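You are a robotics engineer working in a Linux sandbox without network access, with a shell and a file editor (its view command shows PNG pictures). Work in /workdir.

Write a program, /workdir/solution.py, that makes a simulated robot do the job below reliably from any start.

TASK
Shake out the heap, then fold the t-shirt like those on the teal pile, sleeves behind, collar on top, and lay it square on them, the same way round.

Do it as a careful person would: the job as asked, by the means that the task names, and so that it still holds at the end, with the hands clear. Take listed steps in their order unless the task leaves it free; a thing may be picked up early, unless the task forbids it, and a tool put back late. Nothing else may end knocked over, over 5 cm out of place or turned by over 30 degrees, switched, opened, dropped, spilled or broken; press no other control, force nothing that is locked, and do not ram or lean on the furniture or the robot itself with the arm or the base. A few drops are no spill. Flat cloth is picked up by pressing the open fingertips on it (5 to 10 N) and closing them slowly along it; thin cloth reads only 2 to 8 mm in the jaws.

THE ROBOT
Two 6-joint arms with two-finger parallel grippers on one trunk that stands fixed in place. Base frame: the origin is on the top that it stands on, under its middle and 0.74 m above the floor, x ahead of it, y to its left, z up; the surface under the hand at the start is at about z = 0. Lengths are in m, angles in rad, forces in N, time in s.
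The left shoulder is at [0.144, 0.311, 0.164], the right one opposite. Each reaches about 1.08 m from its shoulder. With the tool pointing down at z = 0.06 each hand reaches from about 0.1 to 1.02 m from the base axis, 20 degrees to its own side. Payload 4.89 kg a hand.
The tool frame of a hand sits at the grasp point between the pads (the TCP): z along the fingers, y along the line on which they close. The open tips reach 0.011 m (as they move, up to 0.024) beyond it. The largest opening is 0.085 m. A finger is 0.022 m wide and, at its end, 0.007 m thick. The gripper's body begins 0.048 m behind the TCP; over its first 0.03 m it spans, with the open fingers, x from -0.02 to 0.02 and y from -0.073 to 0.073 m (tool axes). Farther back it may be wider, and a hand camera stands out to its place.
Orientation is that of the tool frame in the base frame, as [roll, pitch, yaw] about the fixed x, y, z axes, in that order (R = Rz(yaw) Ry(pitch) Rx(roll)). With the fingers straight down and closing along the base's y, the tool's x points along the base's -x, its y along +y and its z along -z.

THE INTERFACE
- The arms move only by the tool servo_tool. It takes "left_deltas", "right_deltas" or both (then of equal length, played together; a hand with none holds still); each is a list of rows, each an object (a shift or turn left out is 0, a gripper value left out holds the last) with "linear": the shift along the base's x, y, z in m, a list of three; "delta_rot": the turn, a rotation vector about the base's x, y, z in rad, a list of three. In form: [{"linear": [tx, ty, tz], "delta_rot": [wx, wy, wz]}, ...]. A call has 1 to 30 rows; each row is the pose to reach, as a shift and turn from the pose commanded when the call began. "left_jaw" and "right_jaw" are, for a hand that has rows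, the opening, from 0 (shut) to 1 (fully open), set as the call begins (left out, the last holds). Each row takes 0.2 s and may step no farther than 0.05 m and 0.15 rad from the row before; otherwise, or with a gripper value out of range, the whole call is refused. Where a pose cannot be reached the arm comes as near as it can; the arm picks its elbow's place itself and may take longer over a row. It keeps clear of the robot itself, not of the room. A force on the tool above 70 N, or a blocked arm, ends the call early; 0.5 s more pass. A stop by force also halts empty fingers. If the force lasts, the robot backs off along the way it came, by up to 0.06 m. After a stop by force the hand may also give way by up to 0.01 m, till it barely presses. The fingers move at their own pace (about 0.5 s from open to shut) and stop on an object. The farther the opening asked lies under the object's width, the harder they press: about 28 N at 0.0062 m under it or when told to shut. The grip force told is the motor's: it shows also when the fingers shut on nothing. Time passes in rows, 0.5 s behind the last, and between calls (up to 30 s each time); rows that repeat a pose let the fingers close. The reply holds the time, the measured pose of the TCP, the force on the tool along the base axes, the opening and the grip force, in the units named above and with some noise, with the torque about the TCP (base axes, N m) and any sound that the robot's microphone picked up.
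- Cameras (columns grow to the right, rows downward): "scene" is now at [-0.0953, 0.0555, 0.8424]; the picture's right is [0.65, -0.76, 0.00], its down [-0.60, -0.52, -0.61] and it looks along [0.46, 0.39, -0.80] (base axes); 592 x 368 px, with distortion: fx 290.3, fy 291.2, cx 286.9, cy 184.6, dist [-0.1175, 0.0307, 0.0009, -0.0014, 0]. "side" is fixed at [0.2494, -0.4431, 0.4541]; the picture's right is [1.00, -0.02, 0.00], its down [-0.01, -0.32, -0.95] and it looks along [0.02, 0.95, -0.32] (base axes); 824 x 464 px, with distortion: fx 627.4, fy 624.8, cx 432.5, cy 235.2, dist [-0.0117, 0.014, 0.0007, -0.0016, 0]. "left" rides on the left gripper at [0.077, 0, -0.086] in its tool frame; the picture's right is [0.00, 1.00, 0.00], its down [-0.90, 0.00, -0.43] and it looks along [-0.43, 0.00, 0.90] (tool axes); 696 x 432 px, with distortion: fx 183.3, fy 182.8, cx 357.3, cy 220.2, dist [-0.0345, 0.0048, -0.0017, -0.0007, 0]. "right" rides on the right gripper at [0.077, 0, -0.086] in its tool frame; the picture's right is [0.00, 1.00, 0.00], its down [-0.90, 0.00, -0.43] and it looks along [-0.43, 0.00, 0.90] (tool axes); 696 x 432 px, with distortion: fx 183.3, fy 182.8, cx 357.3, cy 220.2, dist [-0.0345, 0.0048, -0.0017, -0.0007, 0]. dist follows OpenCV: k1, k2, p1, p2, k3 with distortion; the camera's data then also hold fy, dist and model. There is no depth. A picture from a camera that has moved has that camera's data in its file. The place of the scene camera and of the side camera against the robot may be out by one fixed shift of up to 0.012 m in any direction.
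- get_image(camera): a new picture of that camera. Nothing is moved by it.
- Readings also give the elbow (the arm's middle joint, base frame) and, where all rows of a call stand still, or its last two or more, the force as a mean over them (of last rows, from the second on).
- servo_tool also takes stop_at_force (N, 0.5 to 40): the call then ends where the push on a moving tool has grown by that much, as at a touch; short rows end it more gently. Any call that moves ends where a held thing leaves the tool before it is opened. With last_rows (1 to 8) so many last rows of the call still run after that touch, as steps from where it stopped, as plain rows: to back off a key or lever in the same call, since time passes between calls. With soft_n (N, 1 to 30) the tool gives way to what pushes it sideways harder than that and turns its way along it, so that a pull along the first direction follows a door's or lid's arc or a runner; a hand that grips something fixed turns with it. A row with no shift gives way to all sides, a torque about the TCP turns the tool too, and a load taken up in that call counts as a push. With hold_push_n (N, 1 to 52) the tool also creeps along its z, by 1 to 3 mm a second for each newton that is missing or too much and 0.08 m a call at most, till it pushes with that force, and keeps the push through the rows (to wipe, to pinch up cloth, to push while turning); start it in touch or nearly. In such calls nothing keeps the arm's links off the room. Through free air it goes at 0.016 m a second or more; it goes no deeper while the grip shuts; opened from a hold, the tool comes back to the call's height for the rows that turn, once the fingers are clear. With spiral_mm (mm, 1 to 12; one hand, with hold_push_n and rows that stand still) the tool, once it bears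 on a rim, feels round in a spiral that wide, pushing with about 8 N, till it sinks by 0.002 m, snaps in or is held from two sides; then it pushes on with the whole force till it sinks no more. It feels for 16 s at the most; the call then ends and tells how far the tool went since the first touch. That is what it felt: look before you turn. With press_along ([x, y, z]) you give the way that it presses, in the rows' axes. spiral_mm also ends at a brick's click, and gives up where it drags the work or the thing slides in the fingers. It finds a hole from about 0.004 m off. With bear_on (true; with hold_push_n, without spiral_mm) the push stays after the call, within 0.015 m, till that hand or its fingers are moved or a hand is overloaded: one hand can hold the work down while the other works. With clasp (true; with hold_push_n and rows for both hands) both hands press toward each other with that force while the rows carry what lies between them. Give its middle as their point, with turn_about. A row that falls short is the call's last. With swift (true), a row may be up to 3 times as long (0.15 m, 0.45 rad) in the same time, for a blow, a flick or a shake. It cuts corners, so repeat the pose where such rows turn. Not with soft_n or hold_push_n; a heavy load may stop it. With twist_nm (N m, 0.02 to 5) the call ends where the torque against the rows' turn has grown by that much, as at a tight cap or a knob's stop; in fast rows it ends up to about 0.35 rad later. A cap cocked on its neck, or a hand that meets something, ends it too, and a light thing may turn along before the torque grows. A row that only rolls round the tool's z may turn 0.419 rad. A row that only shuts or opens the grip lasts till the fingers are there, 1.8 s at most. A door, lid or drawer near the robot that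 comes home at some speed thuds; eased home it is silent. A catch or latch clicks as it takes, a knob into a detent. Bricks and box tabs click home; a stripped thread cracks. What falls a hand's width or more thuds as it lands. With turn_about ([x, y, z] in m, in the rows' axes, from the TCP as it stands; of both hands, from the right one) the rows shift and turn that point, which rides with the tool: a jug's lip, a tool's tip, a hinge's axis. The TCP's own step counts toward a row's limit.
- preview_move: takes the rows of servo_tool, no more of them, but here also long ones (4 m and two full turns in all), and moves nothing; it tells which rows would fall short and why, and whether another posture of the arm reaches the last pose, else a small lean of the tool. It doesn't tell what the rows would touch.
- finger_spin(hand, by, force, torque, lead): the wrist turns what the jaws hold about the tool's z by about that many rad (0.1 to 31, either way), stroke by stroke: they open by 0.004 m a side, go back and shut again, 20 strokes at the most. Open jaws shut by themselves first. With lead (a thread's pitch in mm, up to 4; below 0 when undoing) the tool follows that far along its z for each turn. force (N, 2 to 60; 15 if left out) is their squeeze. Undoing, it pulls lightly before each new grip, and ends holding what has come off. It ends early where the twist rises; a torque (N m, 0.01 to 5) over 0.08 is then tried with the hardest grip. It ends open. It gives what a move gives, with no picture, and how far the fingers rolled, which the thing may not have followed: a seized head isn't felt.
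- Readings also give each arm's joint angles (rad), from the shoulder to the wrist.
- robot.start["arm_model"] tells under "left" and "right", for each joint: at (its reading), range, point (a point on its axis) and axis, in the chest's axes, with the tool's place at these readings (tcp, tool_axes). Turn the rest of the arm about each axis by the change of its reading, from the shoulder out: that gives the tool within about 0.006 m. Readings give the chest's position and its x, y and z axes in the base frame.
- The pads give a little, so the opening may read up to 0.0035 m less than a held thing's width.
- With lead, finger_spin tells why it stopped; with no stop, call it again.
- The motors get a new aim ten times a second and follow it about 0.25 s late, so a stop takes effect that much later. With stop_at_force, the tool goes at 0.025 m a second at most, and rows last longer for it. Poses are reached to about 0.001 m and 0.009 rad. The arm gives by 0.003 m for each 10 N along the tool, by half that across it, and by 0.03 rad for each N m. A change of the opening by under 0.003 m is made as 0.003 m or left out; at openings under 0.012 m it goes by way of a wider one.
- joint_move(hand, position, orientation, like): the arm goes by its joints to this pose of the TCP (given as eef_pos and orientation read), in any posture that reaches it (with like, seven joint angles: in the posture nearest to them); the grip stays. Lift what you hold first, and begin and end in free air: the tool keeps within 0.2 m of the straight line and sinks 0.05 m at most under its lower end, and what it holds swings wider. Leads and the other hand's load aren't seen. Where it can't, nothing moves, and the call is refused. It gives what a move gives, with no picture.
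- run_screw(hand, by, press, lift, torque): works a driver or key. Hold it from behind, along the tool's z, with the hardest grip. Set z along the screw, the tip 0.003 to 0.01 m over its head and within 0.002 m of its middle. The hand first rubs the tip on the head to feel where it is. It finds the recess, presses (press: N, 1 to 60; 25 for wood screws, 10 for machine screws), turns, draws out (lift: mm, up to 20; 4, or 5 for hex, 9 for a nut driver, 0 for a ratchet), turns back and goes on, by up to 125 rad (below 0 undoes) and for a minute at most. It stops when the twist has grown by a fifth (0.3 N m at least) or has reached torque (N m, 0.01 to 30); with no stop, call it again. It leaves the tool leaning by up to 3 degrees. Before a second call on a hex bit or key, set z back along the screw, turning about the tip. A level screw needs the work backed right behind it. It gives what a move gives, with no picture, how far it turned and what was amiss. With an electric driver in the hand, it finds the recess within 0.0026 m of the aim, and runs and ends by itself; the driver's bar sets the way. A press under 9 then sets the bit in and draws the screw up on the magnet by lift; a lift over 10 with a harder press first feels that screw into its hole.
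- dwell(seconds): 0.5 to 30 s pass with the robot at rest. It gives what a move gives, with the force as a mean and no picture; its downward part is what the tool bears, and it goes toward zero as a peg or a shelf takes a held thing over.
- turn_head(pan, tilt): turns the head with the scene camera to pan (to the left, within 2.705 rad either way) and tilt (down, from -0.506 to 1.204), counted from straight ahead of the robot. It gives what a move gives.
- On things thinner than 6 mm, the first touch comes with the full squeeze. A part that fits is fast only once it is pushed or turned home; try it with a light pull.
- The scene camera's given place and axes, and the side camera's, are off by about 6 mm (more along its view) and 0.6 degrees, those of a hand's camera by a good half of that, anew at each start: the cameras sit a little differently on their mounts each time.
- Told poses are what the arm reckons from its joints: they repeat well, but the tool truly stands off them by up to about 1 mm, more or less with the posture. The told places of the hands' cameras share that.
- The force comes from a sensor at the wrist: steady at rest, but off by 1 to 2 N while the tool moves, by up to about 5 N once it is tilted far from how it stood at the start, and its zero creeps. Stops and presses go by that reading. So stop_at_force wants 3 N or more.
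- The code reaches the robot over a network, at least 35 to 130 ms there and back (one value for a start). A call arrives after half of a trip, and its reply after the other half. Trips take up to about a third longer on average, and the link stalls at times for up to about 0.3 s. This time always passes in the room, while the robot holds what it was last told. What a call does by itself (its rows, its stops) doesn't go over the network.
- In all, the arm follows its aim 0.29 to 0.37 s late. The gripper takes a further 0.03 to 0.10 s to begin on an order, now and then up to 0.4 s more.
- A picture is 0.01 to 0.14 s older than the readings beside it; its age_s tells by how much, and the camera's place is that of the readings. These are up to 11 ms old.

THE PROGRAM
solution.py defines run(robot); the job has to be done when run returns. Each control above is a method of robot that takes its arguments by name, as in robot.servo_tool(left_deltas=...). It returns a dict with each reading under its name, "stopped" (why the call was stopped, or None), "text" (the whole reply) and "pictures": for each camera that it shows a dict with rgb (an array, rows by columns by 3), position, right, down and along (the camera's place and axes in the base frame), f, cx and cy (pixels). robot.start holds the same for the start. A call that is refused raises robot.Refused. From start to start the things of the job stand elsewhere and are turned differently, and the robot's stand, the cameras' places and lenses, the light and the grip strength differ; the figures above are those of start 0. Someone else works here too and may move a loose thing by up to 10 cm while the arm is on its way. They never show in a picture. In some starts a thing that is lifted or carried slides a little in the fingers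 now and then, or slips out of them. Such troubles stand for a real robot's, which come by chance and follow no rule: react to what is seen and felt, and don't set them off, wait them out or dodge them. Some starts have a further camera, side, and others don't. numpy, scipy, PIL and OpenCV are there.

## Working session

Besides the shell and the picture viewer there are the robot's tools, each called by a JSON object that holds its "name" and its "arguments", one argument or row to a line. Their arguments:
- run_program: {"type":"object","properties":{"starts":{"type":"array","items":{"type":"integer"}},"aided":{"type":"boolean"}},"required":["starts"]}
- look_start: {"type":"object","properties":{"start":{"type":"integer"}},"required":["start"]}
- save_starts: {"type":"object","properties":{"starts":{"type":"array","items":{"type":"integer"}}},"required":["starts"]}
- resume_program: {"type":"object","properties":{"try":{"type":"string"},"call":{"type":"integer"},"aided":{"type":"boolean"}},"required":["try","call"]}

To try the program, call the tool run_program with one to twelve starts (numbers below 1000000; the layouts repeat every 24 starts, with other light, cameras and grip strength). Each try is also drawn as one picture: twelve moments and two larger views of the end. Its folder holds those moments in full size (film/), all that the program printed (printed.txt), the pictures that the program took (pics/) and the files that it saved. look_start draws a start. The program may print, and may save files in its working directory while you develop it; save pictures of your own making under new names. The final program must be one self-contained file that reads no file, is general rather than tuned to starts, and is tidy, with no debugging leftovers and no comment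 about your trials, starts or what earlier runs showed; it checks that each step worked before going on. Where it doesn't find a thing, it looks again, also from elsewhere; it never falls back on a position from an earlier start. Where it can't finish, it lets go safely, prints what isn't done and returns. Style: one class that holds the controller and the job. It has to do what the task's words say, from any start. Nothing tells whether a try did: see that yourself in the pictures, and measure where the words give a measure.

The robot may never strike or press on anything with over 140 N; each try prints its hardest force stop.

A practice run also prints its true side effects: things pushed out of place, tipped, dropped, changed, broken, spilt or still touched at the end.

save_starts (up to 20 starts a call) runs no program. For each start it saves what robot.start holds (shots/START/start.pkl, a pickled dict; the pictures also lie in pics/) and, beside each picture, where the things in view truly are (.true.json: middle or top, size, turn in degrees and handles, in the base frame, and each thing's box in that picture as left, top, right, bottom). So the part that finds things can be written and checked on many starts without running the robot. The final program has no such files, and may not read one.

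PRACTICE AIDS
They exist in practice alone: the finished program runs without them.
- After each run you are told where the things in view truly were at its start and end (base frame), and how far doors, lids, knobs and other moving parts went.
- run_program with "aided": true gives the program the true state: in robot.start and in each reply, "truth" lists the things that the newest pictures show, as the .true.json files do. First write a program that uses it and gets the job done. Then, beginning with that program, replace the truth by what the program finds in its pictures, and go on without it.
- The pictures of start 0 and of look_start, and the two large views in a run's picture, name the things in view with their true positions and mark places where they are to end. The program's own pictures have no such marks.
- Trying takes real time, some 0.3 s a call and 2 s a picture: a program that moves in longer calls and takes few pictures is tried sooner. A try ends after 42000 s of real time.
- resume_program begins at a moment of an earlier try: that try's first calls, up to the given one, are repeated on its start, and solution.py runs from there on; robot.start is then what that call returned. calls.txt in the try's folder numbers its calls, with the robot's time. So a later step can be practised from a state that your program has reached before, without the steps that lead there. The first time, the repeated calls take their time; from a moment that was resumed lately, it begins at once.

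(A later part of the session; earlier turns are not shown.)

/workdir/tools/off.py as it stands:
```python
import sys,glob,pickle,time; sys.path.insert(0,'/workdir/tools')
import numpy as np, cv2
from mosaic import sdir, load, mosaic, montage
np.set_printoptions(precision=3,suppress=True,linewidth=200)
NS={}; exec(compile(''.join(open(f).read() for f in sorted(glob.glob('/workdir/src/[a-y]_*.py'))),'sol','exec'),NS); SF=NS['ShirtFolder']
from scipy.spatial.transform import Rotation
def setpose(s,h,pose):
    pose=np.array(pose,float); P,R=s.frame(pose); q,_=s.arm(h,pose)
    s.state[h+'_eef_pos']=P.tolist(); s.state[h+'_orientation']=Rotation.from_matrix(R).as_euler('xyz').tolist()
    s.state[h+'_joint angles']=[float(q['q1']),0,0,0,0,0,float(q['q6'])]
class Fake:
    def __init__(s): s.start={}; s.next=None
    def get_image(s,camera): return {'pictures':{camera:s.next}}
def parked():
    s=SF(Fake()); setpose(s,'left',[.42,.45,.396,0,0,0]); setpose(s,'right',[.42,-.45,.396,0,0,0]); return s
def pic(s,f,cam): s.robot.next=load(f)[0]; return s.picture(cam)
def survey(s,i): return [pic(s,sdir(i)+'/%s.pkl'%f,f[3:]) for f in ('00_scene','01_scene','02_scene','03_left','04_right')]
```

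View /workdir/view/a.png

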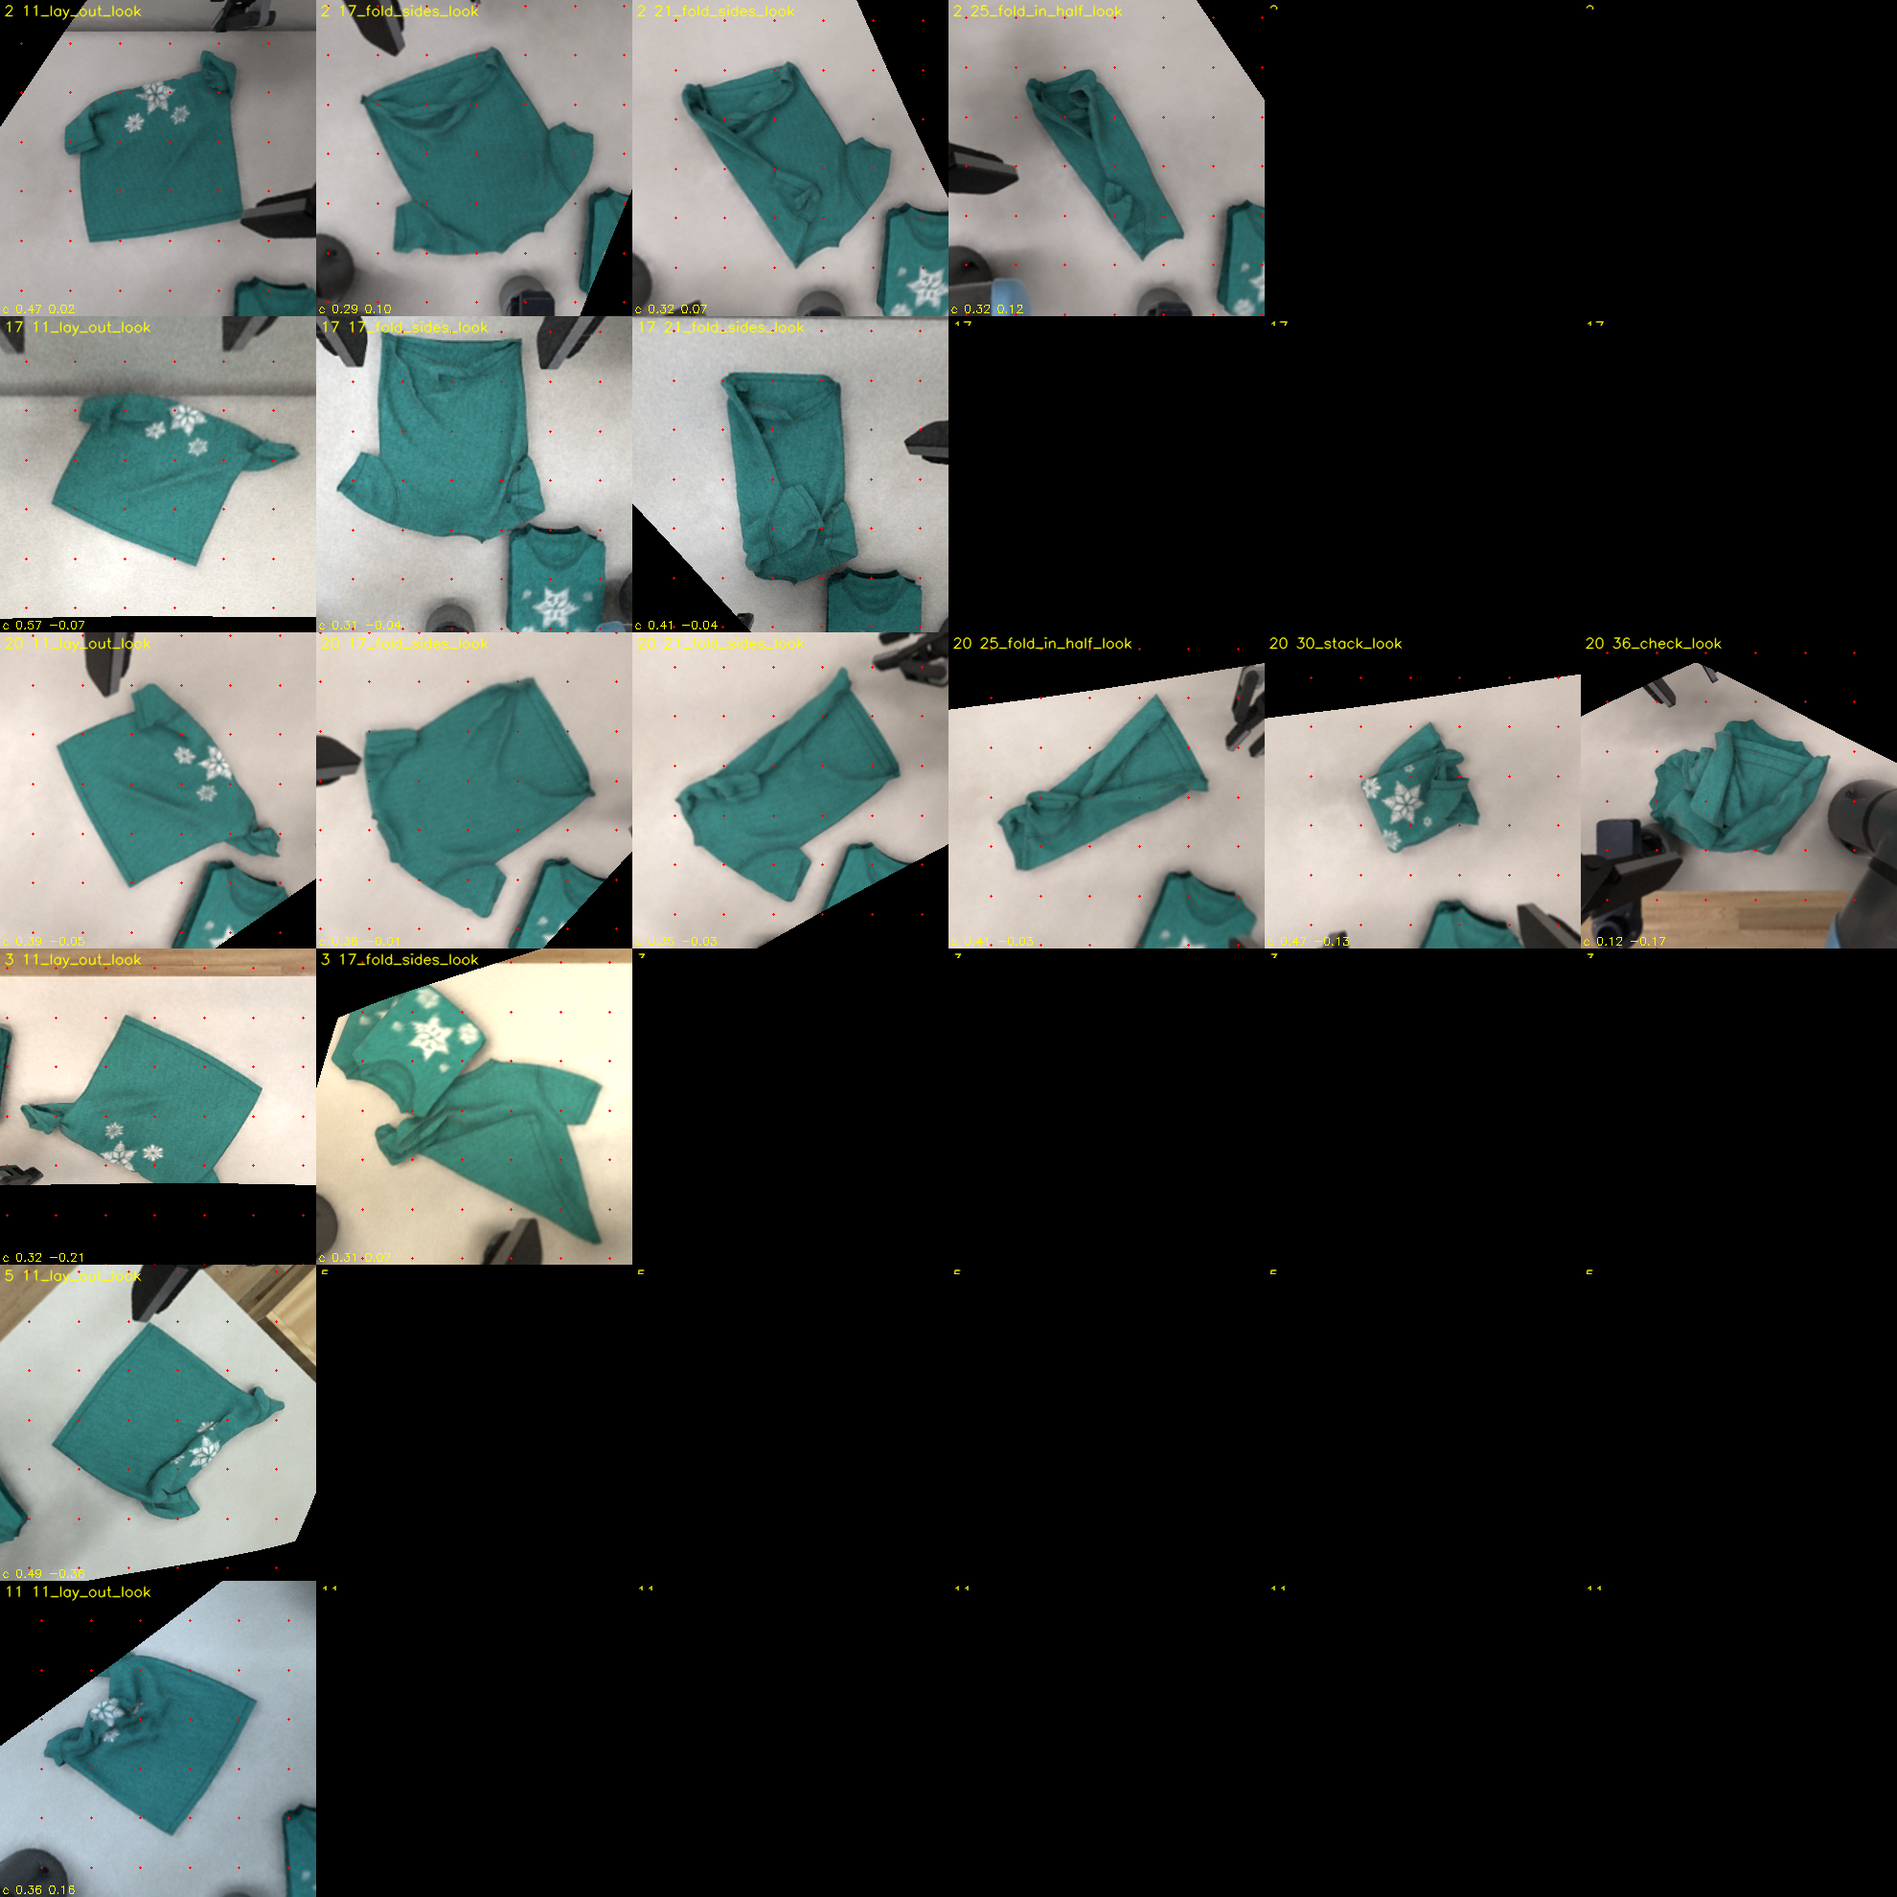

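```bash
cd /workdir; sed -n '/STEP lay_out/,$p' runs/021_start20/log.txt | cut -c1-235; head -1 runs/021_start20/log.txt; R=0.3 tools/py tools/v.py 021 20 560 3 fold_sides_look#* fold_in_half_look stack_look#1 r:fold_sides_downsi#*
```

```text
STEP lay_out 53.9 ((array([0.38, 0.02]), np.float64(-0.7853981633974509)), (array([0.38, 0.  ]), np.float64(-1.0471975511966)))
    servo_tool 6 t 56.1 real 10 L [0.436 0.108 0.334 0.5   0.344 0.003] [-1.4, 2.0, 0.2] 0.0851 R [ 0.321 -0.251  0.149  0.323  0.005  0.006] [-0.2, 0.4, -0.1] 0.0296 
PLAN lay_out cost 4.6 apart 0.022
PLAN   left slack 0.011 [ 0.467  0.128  0.012 -2.665  0.333  0.172] [ 0.595 -0.107  0.014  0.524  0.013  0.4  ] spin 183 leans 0.37 0.40
PLAN   right slack 0.012 [ 0.214 -0.003  0.012  3.618 -0.333 -0.172] [ 0.365 -0.239  0.014  0.524 -0.013 -0.4  ] spin -177 leans 0.38 0.40
    servo_tool 12 t 59.8 real 3 L [ 0.467  0.128  0.097 -2.666  0.333  0.173] [-0.7, 2.0, 0.1] 0.0593 R [ 0.213 -0.003  0.098  3.616 -0.332 -0.164] [0.6, 0.3, -0.5] 0.0597 
    servo_tool 3 t 61.1 real 5 L [ 0.466  0.128  0.012 -2.666  0.334  0.173] [-0.8, 2.1, -0.3] 0.0593 R [ 0.214 -0.003  0.012  3.615 -0.332 -0.174] [0.4, 0.6, -0.5] 0.0597 
    servo_tool 1 t 62.2 real 20 L [ 0.466  0.128  0.011 -2.666  0.334  0.173] [-0.6, 1.6, -0.1] 0.0424 R [ 0.214 -0.003  0.011  3.615 -0.331 -0.174] [0.5, 0.9, -0.5] 0.0428 
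    servo_tool 1 t 64.2 real 44 L [ 0.467  0.127  0.004 -2.669  0.33   0.178] [-3.3, 0.3, 9.7] 0.0289 R [ 0.215 -0.003  0.006  3.617 -0.335 -0.172] [-0.4, 0.1, 7.0] 0.0279 
    servo_tool 1 t 65.5 real 31 L [ 0.468  0.127  0.005 -2.662  0.322  0.174] [0.0, 0.7, 7.9] 0.0144 R [ 0.215 -0.003  0.007  3.616 -0.334 -0.17 ] [1.4, -0.5, 7.7] 0.0148 
    servo_tool 3 t 71.6 real 194 L [ 0.468  0.127  0.005 -2.662  0.325  0.176] [-1.4, -0.6, 11.1] 0.0072 R [ 0.214 -0.003  0.006  3.62  -0.332 -0.178] [0.8, 1.4, 9.5] 0.0036 
PINCH lay_out [0.0072, 0.0036]
    servo_tool 27 t 78.0 real 189 L [ 0.362  0.303  0.486 -1.047  0.383  0.446] [0.5, 2.0, -2.1] 0.004 R [ 0.126  0.165  0.486  2.096 -0.516 -0.719] [0.9, 2.7, -1.1] 0.0036 
    servo_tool 23 t 83.5 real 128 L [ 0.595 -0.107  0.014  0.524  0.013  0.397] [1.0, 1.1, -0.6] 0.0036 R [ 0.365 -0.239  0.015  0.523 -0.012 -0.405] [0.9, 1.3, 0.3] 0.0036 
    servo_tool 8 t 86.1 real 46 L [ 0.629 -0.087  0.124  0.525  0.014  0.405] [1.1, 1.4, -1.9] 0.0296 R [ 0.33  -0.26   0.123  0.521 -0.014 -0.393] [-0.1, 0.9, -0.1] 0.0296 
DONE lay_out 86.1 None 
STEP fold_sides 86.1 ((array([0.38, 0.  ]), np.float64(-1.0471975511966)),)
    servo_tool 6 t 88.2 real 5 L [ 0.441  0.03   0.385  0.998 -0.176  0.304] [1.9, 0.8, -1.5] 0.0851 R [ 0.331 -0.259  0.124  0.523 -0.011 -0.396] [0.1, 0.9, -0.2] 0.0296 
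FLAT (array([ 0.392, -0.012]), np.float64(-1.0309973748976338), np.float64(0.42953494370934686), np.float64(0.30372332146235237))
PLAN fold_sides cost 0.1 apart 0.141
PLAN   left slack 0.069 [0.483 0.163 0.008 0.54  0.    0.   ] [ 0.361  0.09   0.025  0.54  -0.429 -0.257] spin 0 leans 0.00 0.50
PLAN   right slack 0.023 [ 0.584 -0.12   0.009 -0.246  0.121 -0.03 ] [ 0.556 -0.128  0.02   1.325 -0.195 -0.776] spin 90 leans 0.12 0.80
    servo_tool 6 t 90.6 real 2 L [ 0.484  0.163  0.093  0.547  0.002 -0.004] [0.0, 1.0, 0.0] 0.0593 R [ 0.584 -0.12   0.094 -0.24   0.121 -0.028] [-0.4, -0.1, 0.0] 0.0597 
    servo_tool 3 t 91.9 real 12 L [ 0.483  0.163  0.008  0.538 -0.005  0.004] [0.0, 0.4, 0.7] 0.0593 R [ 0.584 -0.119  0.01  -0.25   0.118 -0.031] [0.4, 0.5, 0.4] 0.0597 
    servo_tool 1 t 93.9 real 48 L [ 0.484  0.163  0.002  0.538 -0.004  0.002] [-1.7, 1.2, 7.8] 0.042 R [ 0.584 -0.12   0.002 -0.25   0.117 -0.034] [-0.8, -0.2, 5.1] 0.0428 
    servo_tool 1 t 95.2 real 39 L [ 0.484  0.163  0.003  0.538 -0.006  0.001] [0.4, 0.7, 7.5] 0.0283 R [ 0.584 -0.119  0.003 -0.248  0.114 -0.036] [0.5, 2.0, 7.7] 0.0279 
    servo_tool 1 t 96.5 real 49 L [ 0.484  0.163  0.004  0.538 -0.009  0.001] [1.2, -1.2, 7.3] 0.0141 R [ 0.585 -0.119  0.004 -0.25   0.12  -0.032] [0.1, 2.4, 7.7] 0.0144 
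    servo_tool 3 t 102.7 real 227 L [ 0.484  0.162  0.004  0.536 -0.003  0.005] [1.3, -1.8, 6.7] 0.0072 R [ 0.584 -0.119  0.004 -0.25   0.119 -0.037] [0.4, 3.1, 7.0] 0.0072 
PINCH fold_sides [0.0072, 0.0072]
    servo_tool 19 t 107.2 real 135 L [ 0.361  0.091  0.022  0.54  -0.428 -0.257] [1.8, -1.4, 1.3] 0.0068 R [ 0.555 -0.129  0.016  1.32  -0.207 -0.774] [-0.2, 3.3, 2.5] 0.0061 
    servo_tool 8 t 109.8 real 46 L [ 0.326  0.069  0.135  0.54  -0.428 -0.257] [0.8, -1.7, -0.2] 0.0296 R [ 0.547 -0.167  0.13   1.322 -0.195 -0.775] [0.5, 1.8, -0.1] 0.0304 
    servo_tool 3 t 111.4 real 3 L [ 0.391 -0.016  0.35   0.496 -0.009 -0.007] [0.1, 0.9, -0.2] 0.0851 R [ 0.547 -0.167  0.13   1.323 -0.195 -0.775] [0.4, 1.9, -0.4] 0.0304 
PLAN fold_sides cost 0.3 apart 0.109
PLAN   left slack 0.028 [ 0.144 -0.028  0.008 -2.602  0.     0.   ] [ 0.358  0.1    0.025 -2.602  0.429  0.257] spin 0 leans 0.00 0.50
PLAN   right slack 0.014 [ 0.395 -0.235  0.011  1.325 -0.061 -0.242] [ 0.422 -0.211  0.02  -0.246  0.776 -0.195] spin -90 leans 0.25 0.80
    servo_tool 12 t 114.8 real 3 L [ 0.144 -0.029  0.093 -2.598 -0.011 -0.005] [0.3, 0.6, 0.3] 0.0593 R [ 0.395 -0.236  0.096  1.326 -0.063 -0.245] [0.6, 1.0, 0.0] 0.0593 
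    servo_tool 3 t 116.1 real 7 L [ 0.144 -0.028  0.008 -2.602  0.007  0.002] [-0.2, 0.4, 0.3] 0.0593 R [ 0.394 -0.235  0.011  1.326 -0.058 -0.245] [0.2, 0.5, 0.4] 0.0593 
    servo_tool 1 t 117.3 real 20 L [ 0.144 -0.028  0.007 -2.602  0.007  0.002] [0.0, 0.8, 0.6] 0.0424 R [ 0.394 -0.235  0.01   1.326 -0.058 -0.245] [0.3, 0.6, 0.4] 0.0424 
    servo_tool 1 t 120.0 real 50 L [ 0.144 -0.029  0.001 -2.603  0.001  0.005] [1.2, 1.1, 8.2] 0.0279 R [ 0.395 -0.235  0.003  1.329 -0.064 -0.245] [0.0, 1.1, 7.9] 0.0283 
    servo_tool 1 t 121.3 real 29 L [ 0.145 -0.03   0.002 -2.603  0.004  0.007] [1.3, -1.2, 7.8] 0.0148 R [ 0.396 -0.235  0.004  1.329 -0.062 -0.243] [0.8, 1.1, 8.5] 0.0144 
    servo_tool 3 t 123.5 real 52 L [ 0.145 -0.03   0.002 -2.603 -0.001  0.011] [-0.9, -0.4, 7.2] 0.0029 R [ 0.396 -0.235  0.004  1.331 -0.063 -0.243] [1.1, 1.0, 7.8] 0.004 
PINCH fold_sides [0.0029, 0.004]
    servo_tool 19 t 128.0 real 109 L [ 0.357  0.101  0.023 -2.604  0.433  0.246] [-0.7, 1.1, 1.9] 0.0029 R [ 0.42  -0.211  0.018 -0.255  0.78  -0.2  ] [-0.6, 1.1, 2.8] 0.0036 
    servo_tool 8 t 130.6 real 57 L [ 0.392  0.121  0.134 -2.604  0.429  0.255] [-0.3, 1.6, -1.0] 0.03 R [ 0.461 -0.221  0.129 -0.244  0.576 -0.197] [-0.2, 0.1, 1.1] 0.0296 
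DONE fold_sides 130.6 (array([ 0.392, -0.012]), np.float64(-1.0309973748976338)) 
STEP fold_in_half 130.6 (array([ 0.392, -0.012]), np.float64(-1.0309973748976338))
    servo_tool 6 t 132.7 real 16 L [ 0.317 -0.024  0.351 -2.999 -0.002 -0.001] [0.5, 1.0, -0.5] 0.0851 R [ 0.461 -0.22   0.129 -0.244  0.576 -0.197] [-0.3, 0.1, 1.1] 0.0296 
BOX fold_in_half {'centre': array([ 0.427, -0.008]), 'heading': np.float64(-1.143215560612478), 'size': array([0.42 , 0.217])}
PLAN fold_in_half cost 11.0 apart 0.006
PLAN   right slack 0.031 [ 0.35   0.156  0.013  1.998 -0.207  0.455] [ 0.538 -0.146  0.03   1.998  0.273 -0.769] spin 0 leans 0.50 0.82
PLAN   left slack 0.013 [ 0.27   0.127  0.021  0.352 -0.656 -0.028] [ 0.472 -0.183  0.03  -2.639 -0.735 -0.341] spin -171 leans 0.66 0.81
    servo_tool 14 t 136.7 real 3 L [ 0.271  0.127  0.105  0.352 -0.661 -0.033] [2.0, -1.7, -1.0] 0.06 R [ 0.35   0.156  0.098  2.    -0.211  0.454] [0.7, 0.3, -1.5] 0.0597 
    servo_tool 3 t 138.0 real 1 L [ 0.27   0.127  0.021  0.355 -0.656 -0.027] [1.9, -1.9, -0.5] 0.06 R [ 0.35   0.156  0.013  2.001 -0.204  0.452] [0.9, 0.4, -1.3] 0.0597 
    servo_tool 1 t 139.2 real 18 L [ 0.271  0.127  0.019  0.357 -0.656 -0.028] [2.0, -2.0, -0.7] 0.0431 R [ 0.351  0.155  0.012  2.001 -0.204  0.452] [0.4, 1.0, -1.1] 0.0428 
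    servo_tool 1 t 141.1 real 39 L [ 0.271  0.127  0.01   0.356 -0.657 -0.029] [2.1, -1.9, 3.3] 0.0279 R [ 0.351  0.157  0.007  2.004 -0.202  0.454] [1.2, -2.0, 9.2] 0.0279 
    servo_tool 1 t 146.8 real 120 L [ 0.271  0.127  0.009  0.356 -0.661 -0.03 ] [1.7, -2.1, 5.3] 0.0131 R [ 0.35   0.156  0.007  1.996 -0.204  0.457] [-1.4, 0.2, 7.5] 0.0141 
    servo_tool 3 t 153.0 real 160 L [ 0.27   0.127  0.009  0.357 -0.654 -0.028] [1.6, -1.0, 5.6] 0.0044 R [ 0.35   0.157  0.007  1.996 -0.204  0.458] [-0.9, -0.7, 6.8] 0.0044 
PINCH fold_in_half [0.0044, 0.0044]
    servo_tool 19 t 157.6 real 120 L [ 0.371 -0.028  0.156 -1.144 -1.092 -0.329] [2.2, -2.9, -0.9] 0.004 R [ 0.445  0.004  0.151  2.001  0.157 -0.229] [0.0, 0.7, 0.2] 0.004 
    servo_tool 18 t 162.0 real 123 L [ 0.472 -0.182  0.031 -2.64  -0.735 -0.34 ] [1.4, -3.1, 0.3] 0.004 R [ 0.537 -0.146  0.03   1.995  0.269 -0.774] [-0.3, 1.8, 1.6] 0.004 
    servo_tool 8 t 164.6 real 52 L [ 0.437 -0.203  0.14  -2.642 -0.577 -0.187] [1.4, -1.8, -0.6] 0.03 R [ 0.555 -0.182  0.14   1.998  0.271 -0.765] [-0.3, 1.5, 0.5] 0.03 
DONE fold_in_half 164.6 (array([ 0.469, -0.098]), np.float64(-1.143215560612478)) 
STEP stack 164.6 (array([ 0.469, -0.098]), np.float64(-1.143215560612478))
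    servo_tool 6 t 167.0 real 11 L [ 0.5    0.     0.17  -2.639 -0.001  0.006] [-0.1, 0.8, -0.2] 0.03 R [ 0.163 -0.126  0.249  1.002 -0.004 -0.003] [0.0, 0.1, -0.9] 0.0851 
BOX stack {'centre': array([ 0.121, -0.198]), 'heading': np.float64(1.138388447978655), 'size': array([0.186, 0.222])}
BOX stack {'centre': array([ 0.121, -0.198]), 'heading': np.float64(-0.4324078788162415), 'size': array([0.222, 0.186])}
    servo_tool 3 t 168.6 real 1 L [ 0.393 -0.108  0.27  -3.003 -0.004 -0.006] [0.5, 0.4, 0.2] 0.0851 R [ 0.162 -0.125  0.249  1.002 -0.003 -0.003] [0.0, 0.4, -0.5] 0.0851 
BOX stack {'centre': array([ 0.479, -0.116]), 'heading': np.float64(-1.2375520168265688), 'size': array([0.207, 0.222])}
PLAN stack cost 4.2 apart 0.023
PLAN   right slack 0.007 [ 0.418 -0.189  0.015  1.119 -0.109 -0.225] [ 0.132 -0.293  0.067  1.924  0.069  0.492] spin 46 leans 0.25 0.50
PLAN   left slack 0.020 [ 0.574 -0.135  0.021 -3.594  0.137 -0.289] [ 0.201 -0.143  0.067 -2.789  0.485  0.366] spin 46 leans 0.32 0.61
    servo_tool 6 t 170.9 real 2 L [ 0.575 -0.135  0.105 -3.586  0.144 -0.286] [-1.3, 0.7, 1.1] 0.0593 R [ 0.419 -0.189  0.1    1.118 -0.101 -0.227] [0.0, 0.8, -0.3] 0.0593 
    servo_tool 3 t 172.3 real 10 L [ 0.575 -0.135  0.021 -3.602  0.134 -0.291] [-1.0, 0.6, 1.2] 0.0593 R [ 0.419 -0.189  0.015  1.118 -0.114 -0.226] [0.4, 0.7, -0.2] 0.0593 
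    servo_tool 1 t 173.4 real 22 L [ 0.575 -0.135  0.021 -3.603  0.132 -0.291] [-1.3, 0.6, 1.5] 0.0424 R [ 0.418 -0.189  0.014  1.118 -0.115 -0.226] [0.3, 0.4, -0.2] 0.0424 
    servo_tool 1 t 176.4 real 64 L [ 0.575 -0.135  0.013 -3.603  0.132 -0.291] [-1.4, 0.4, 1.2] 0.0283 R [ 0.419 -0.189  0.007  1.119 -0.122 -0.222] [0.2, 1.2, 7.4] 0.0279 
    servo_tool 1 t 182.2 real 133 L [ 0.575 -0.136  0.006 -3.603  0.133 -0.289] [-2.0, 1.1, 7.5] 0.0127 R [ 0.419 -0.189  0.008  1.119 -0.119 -0.218] [1.1, -0.8, 7.4] 0.0148 
    servo_tool 3 t 188.3 real 154 L [ 0.575 -0.136  0.005 -3.595  0.134 -0.286] [-2.0, -0.4, 5.9] 0.0051 R [ 0.419 -0.189  0.008  1.12  -0.119 -0.222] [0.9, 1.4, 6.9] 0.0036 
PINCH stack [0.0051, 0.0036]
    servo_tool 23 t 193.8 real 129 L [ 0.061 -0.079  0.241 -2.794  0.192  0.069] [-0.1, 1.9, -0.5] 0.0036 R [-0.009 -0.229  0.24   1.922  0.073  0.014] [0.3, 0.7, -0.9] 0.0032 
    servo_tool 10 t 196.7 real 71 L [ 0.202 -0.143  0.067 -2.785  0.484  0.362] [0.0, 2.9, -0.9] 0.0036 R [ 0.132 -0.293  0.067  1.923  0.065  0.493] [0.1, 0.2, -0.9] 0.0032 
    servo_tool 7 t 199.0 real 45 L [ 0.215 -0.139  0.177 -2.791  0.486  0.368] [-0.5, 2.2, -1.7] 0.0424 R [ 0.137 -0.307  0.177  1.927  0.071  0.491] [-0.1, 0.6, -1.1] 0.0424 
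DONE stack 199.0 None {'centre': array([ 0.121, -0.198]), 'heading': np.float64(-0.4324078788162415), 'size': array([0.222, 0.186]), 'top': np.float64(0.042)}
STEP check 199.0 ()
    servo_tool 3 t 200.6 real 3 L [ 0.215 -0.139  0.177 -2.791  0.487  0.369] [-0.4, 2.4, -1.8] 0.0424 R [ 0.042 -0.186  0.253  2.498  0.17   0.309] [0.3, 0.0, -0.9] 0.0851 
DONE check 200.6 None 
VARIANT {'hem': (0.4, 0.8, (8, 8, 0)), 'plain': (0, 0, (0.5, 0, 0)), 'sleeve': (0.0, 0.5, None), 'side': (0.3, 0.8, (8, 0, 8)), 'collar': (0.5, 1.0, (0, 8, 8)), 'packet': (0.2, 0, (8, 0, 8))}
```

View /workdir/view/a.png

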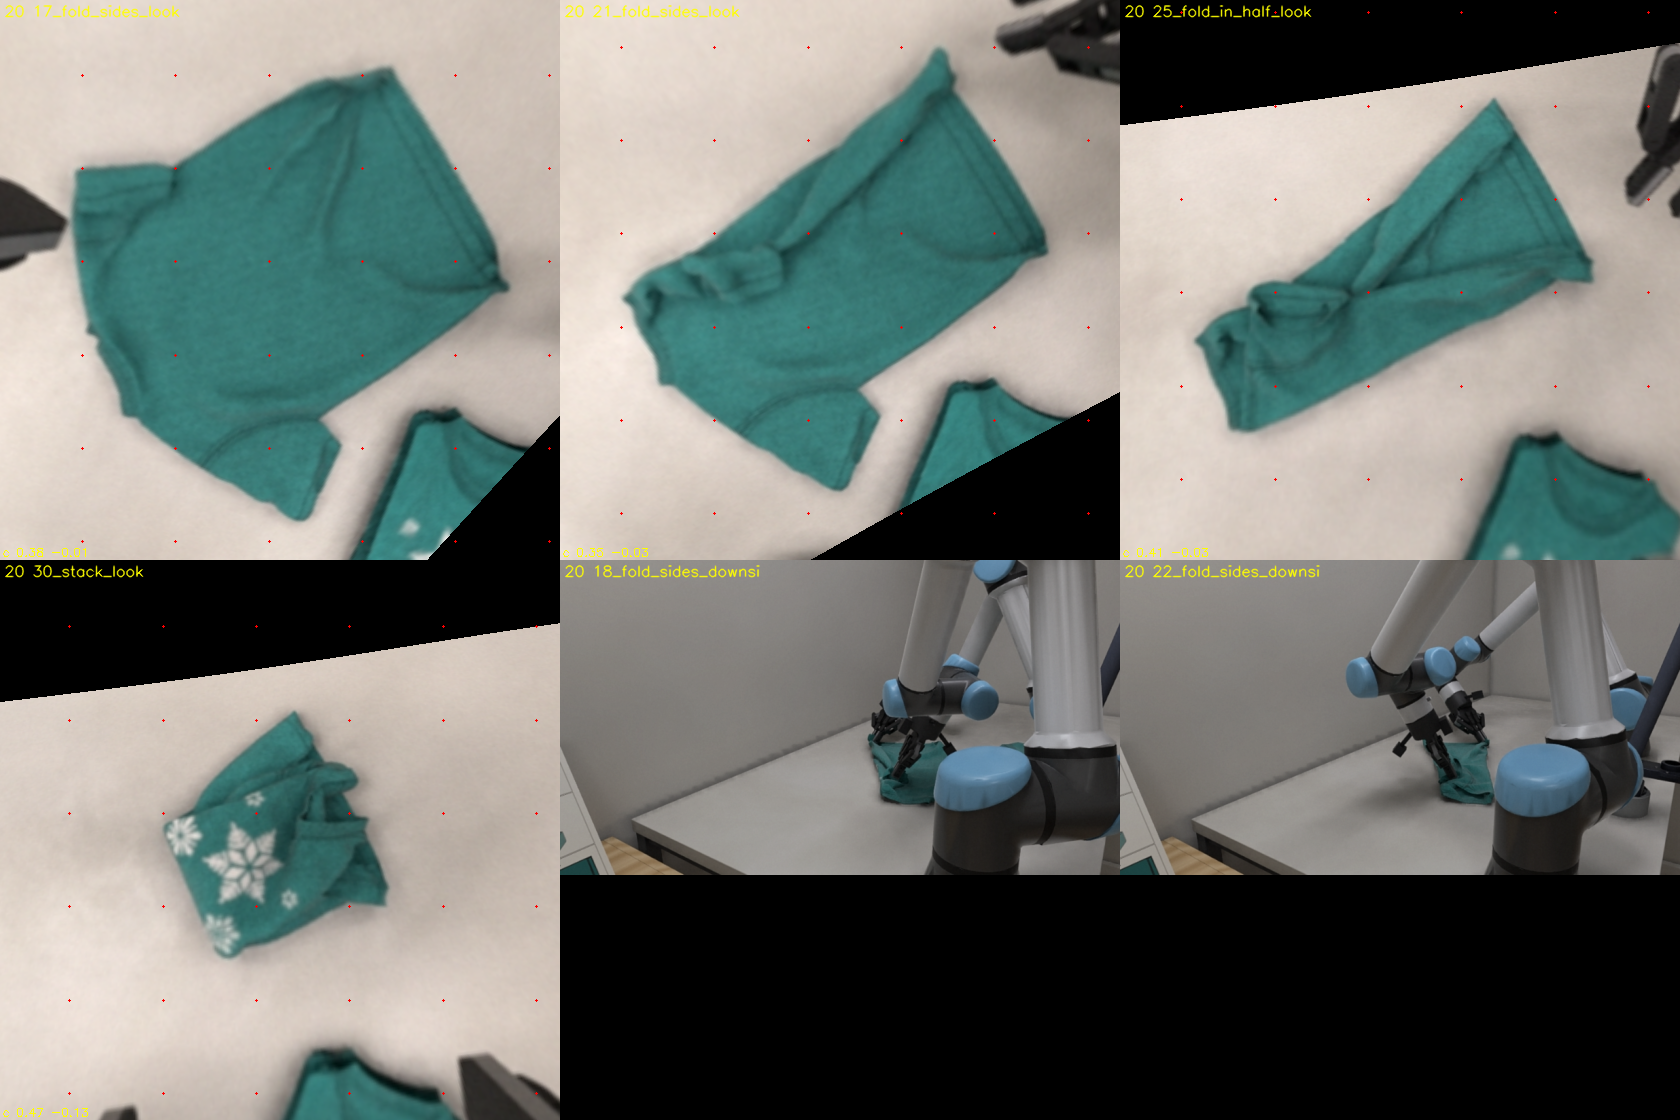

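```bash
cd /workdir; ls runs | sed 's/_start.*//' | uniq -c | tr '\n' ' '; echo; ls runs/01[0-3]*/ | head -120 | tr '\n' ' '; sed -n '/^def run/,$p' runs/018_start68/solution.py | head -150; R=0.28 tools/py tools/v.py 021 2,17 620 3 fold_sides_look#0 r:lay_out_downsi r:lay_out_downle
```

```text
      1 003       1 004       1 005      12 006      12 007       1 008       3 009       1 010       1 011       1 012       1 013       1 014       1 015       6 016      12 017       8 018       1 019      12 020      12 021 
runs/010_start20/: 00_scene.pkl 01_scene.pkl 02_left.pkl calls.txt film film.png log.txt pics printed.txt solution.py  runs/011_start20/: 00_left.pkl 01_right.pkl 02_left.pkl 03_right.pkl 04_scene.pkl 05_side.pkl 06_scene.pkl 07_side.pkl 08_scene.pkl 09_left.pkl calls.txt film film.png log.txt pics printed.txt solution.py  runs/012_start20/: 00_left.pkl 01_right.pkl 02_left.pkl 03_left.pkl 04_right.pkl 05_left.pkl 06_side.pkl calls.txt film film.png log.txt pics printed.txt solution.py  runs/013_start20/: 00_left.pkl 01_right.pkl 02_scene.pkl 03_side.pkl 04_scene.pkl 05_side.pkl 06_scene.pkl 07_side.pkl 08_left.pkl 09_side.pkl calls.txt film film.png log.txt pics printed.txt solution.py def run(robot):
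    b=B(robot); v=(int(os.getcwd().split('start')[-1])-20)//24%8; print('variant',v); G['quick']=v//2%2
    lay1(b); lay2(b,v%2)
    P,m,u,e=sides(b)
    if v in (0,1,2):
        w,c,A,C=take(b,P,-1,v==2,-0.3 if v==2 else 0.)
        carry(b,[(0.27,0.12),(0.36,0.28),(0.42,0.40),(0.42,0.44)],w,A,C,y=Y,hold=2)
        b.pic('side','e_hang'); drape(b,w,A,C,[0.9,0.,1.0][v],0.42); b.pic('side','f_down')
        wipe(b,[0.04,0]) if v==1 else release(b)
    if v in (3,6):
        w,c,A,C=take(b,P,1)
        carry(b,[(0.55,0.12),(0.45,0.3),(0.4,0.48),(0.63,0.48),(0.63,0.42),(0.48,0.27),(0.3,0.1),(0.2,0.03,0.3),(0.16,0.012,0.5)],w,A,C,y=Y)
        release(b); P,t=look(b,'e_up',x=0.4)
        if v==3:
            w,c,A,C=take(b,P,1)
            carry(b,[(0.55,0.12),(0.45,0.3),(0.42,0.44)],w,A,C,y=Y,hold=2); drape(b,w,A,C,0.,0.42); b.pic('side','f_down'); unpinch(b)
        else:
            m,u,e=axis(P); a=(P-m)@u; s=(P-m)@e; mid=a.max()-0.225; k=np.abs(a-mid)<0.01; T=rz(np.arctan2(u[1],u[0]))
            pl=m+mid*u+(s[k].max()-0.018)*e; pr=m+mid*u+(s[k].min()+0.018)*e; w=np.linalg.norm(pl-pr)/2
            b.go(left=([pl[0],pl[1]+0.03,0.2],A),right=([pr[0],pr[1]-0.03,0.2],C))
            grab(b,{'left':(pl,T@A),'right':(pr,T@C)},{'left':0*u,'right':0*u})
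            carry(b,[(pl[0],0.26),(0.55,0.26),(0.55,0.2),(0.43,0.11),(0.32,0.025,-0.3)],w,A,C,y=Y); b.pic('side','f_down'); release(b)
    if v in (4,5,7):
        w,c,A,C=take(b,P,1); a=(P-m)@u; L=a.max()-a.min(); x0=c[0]; r=(L-0.05)/2
        carry(b,[(x0-r+r*np.cos(a),0.005+0.02*a/np.pi+0.8*r*np.sin(a),-0.15*a/np.pi) for a in np.linspace(0,np.pi,9)[1:]],w,A,C,y=c[1])
        release(b); P,t=look(b,'e_packet',0.3,0.14,0.25)
        if v==5:
            w,c,A,C=take(b,P,1)
            carry(b,[(c[0]-0.06,0.13),(0.3,0.26),(0.55,0.26),(0.55,0.2),(0.43,0.11,-0.3),(0.3,0.025,-0.6)],w,A,C,y=Y); release(b)
            P,t=look(b,'f_packet',0.38,0.14,0.25); w,c,A,C=take(b,P,1)
        else: w,c,A,C=take(b,P,-1,v==7,-0.3 if v==7 else 0.)
        T={4:0.,5:0.,7:1.0}[v]
        carry(b,[(c[0]+(-0.06 if v==5 else 0.06),0.13),(0.36,0.26),(0.22,0.26),(0.22,0.2),(0.33,0.11,T/2),(0.43,0.025,T)],w,A,C,y=Y)
        b.pic('side','f_down')
        wipe(b,[0.04,0]) if v==4 else unpinch(b) if v==5 else release(b)
    look(b,'g_end',0.36,0.12,0.2); b.pic('side','h_end')
```

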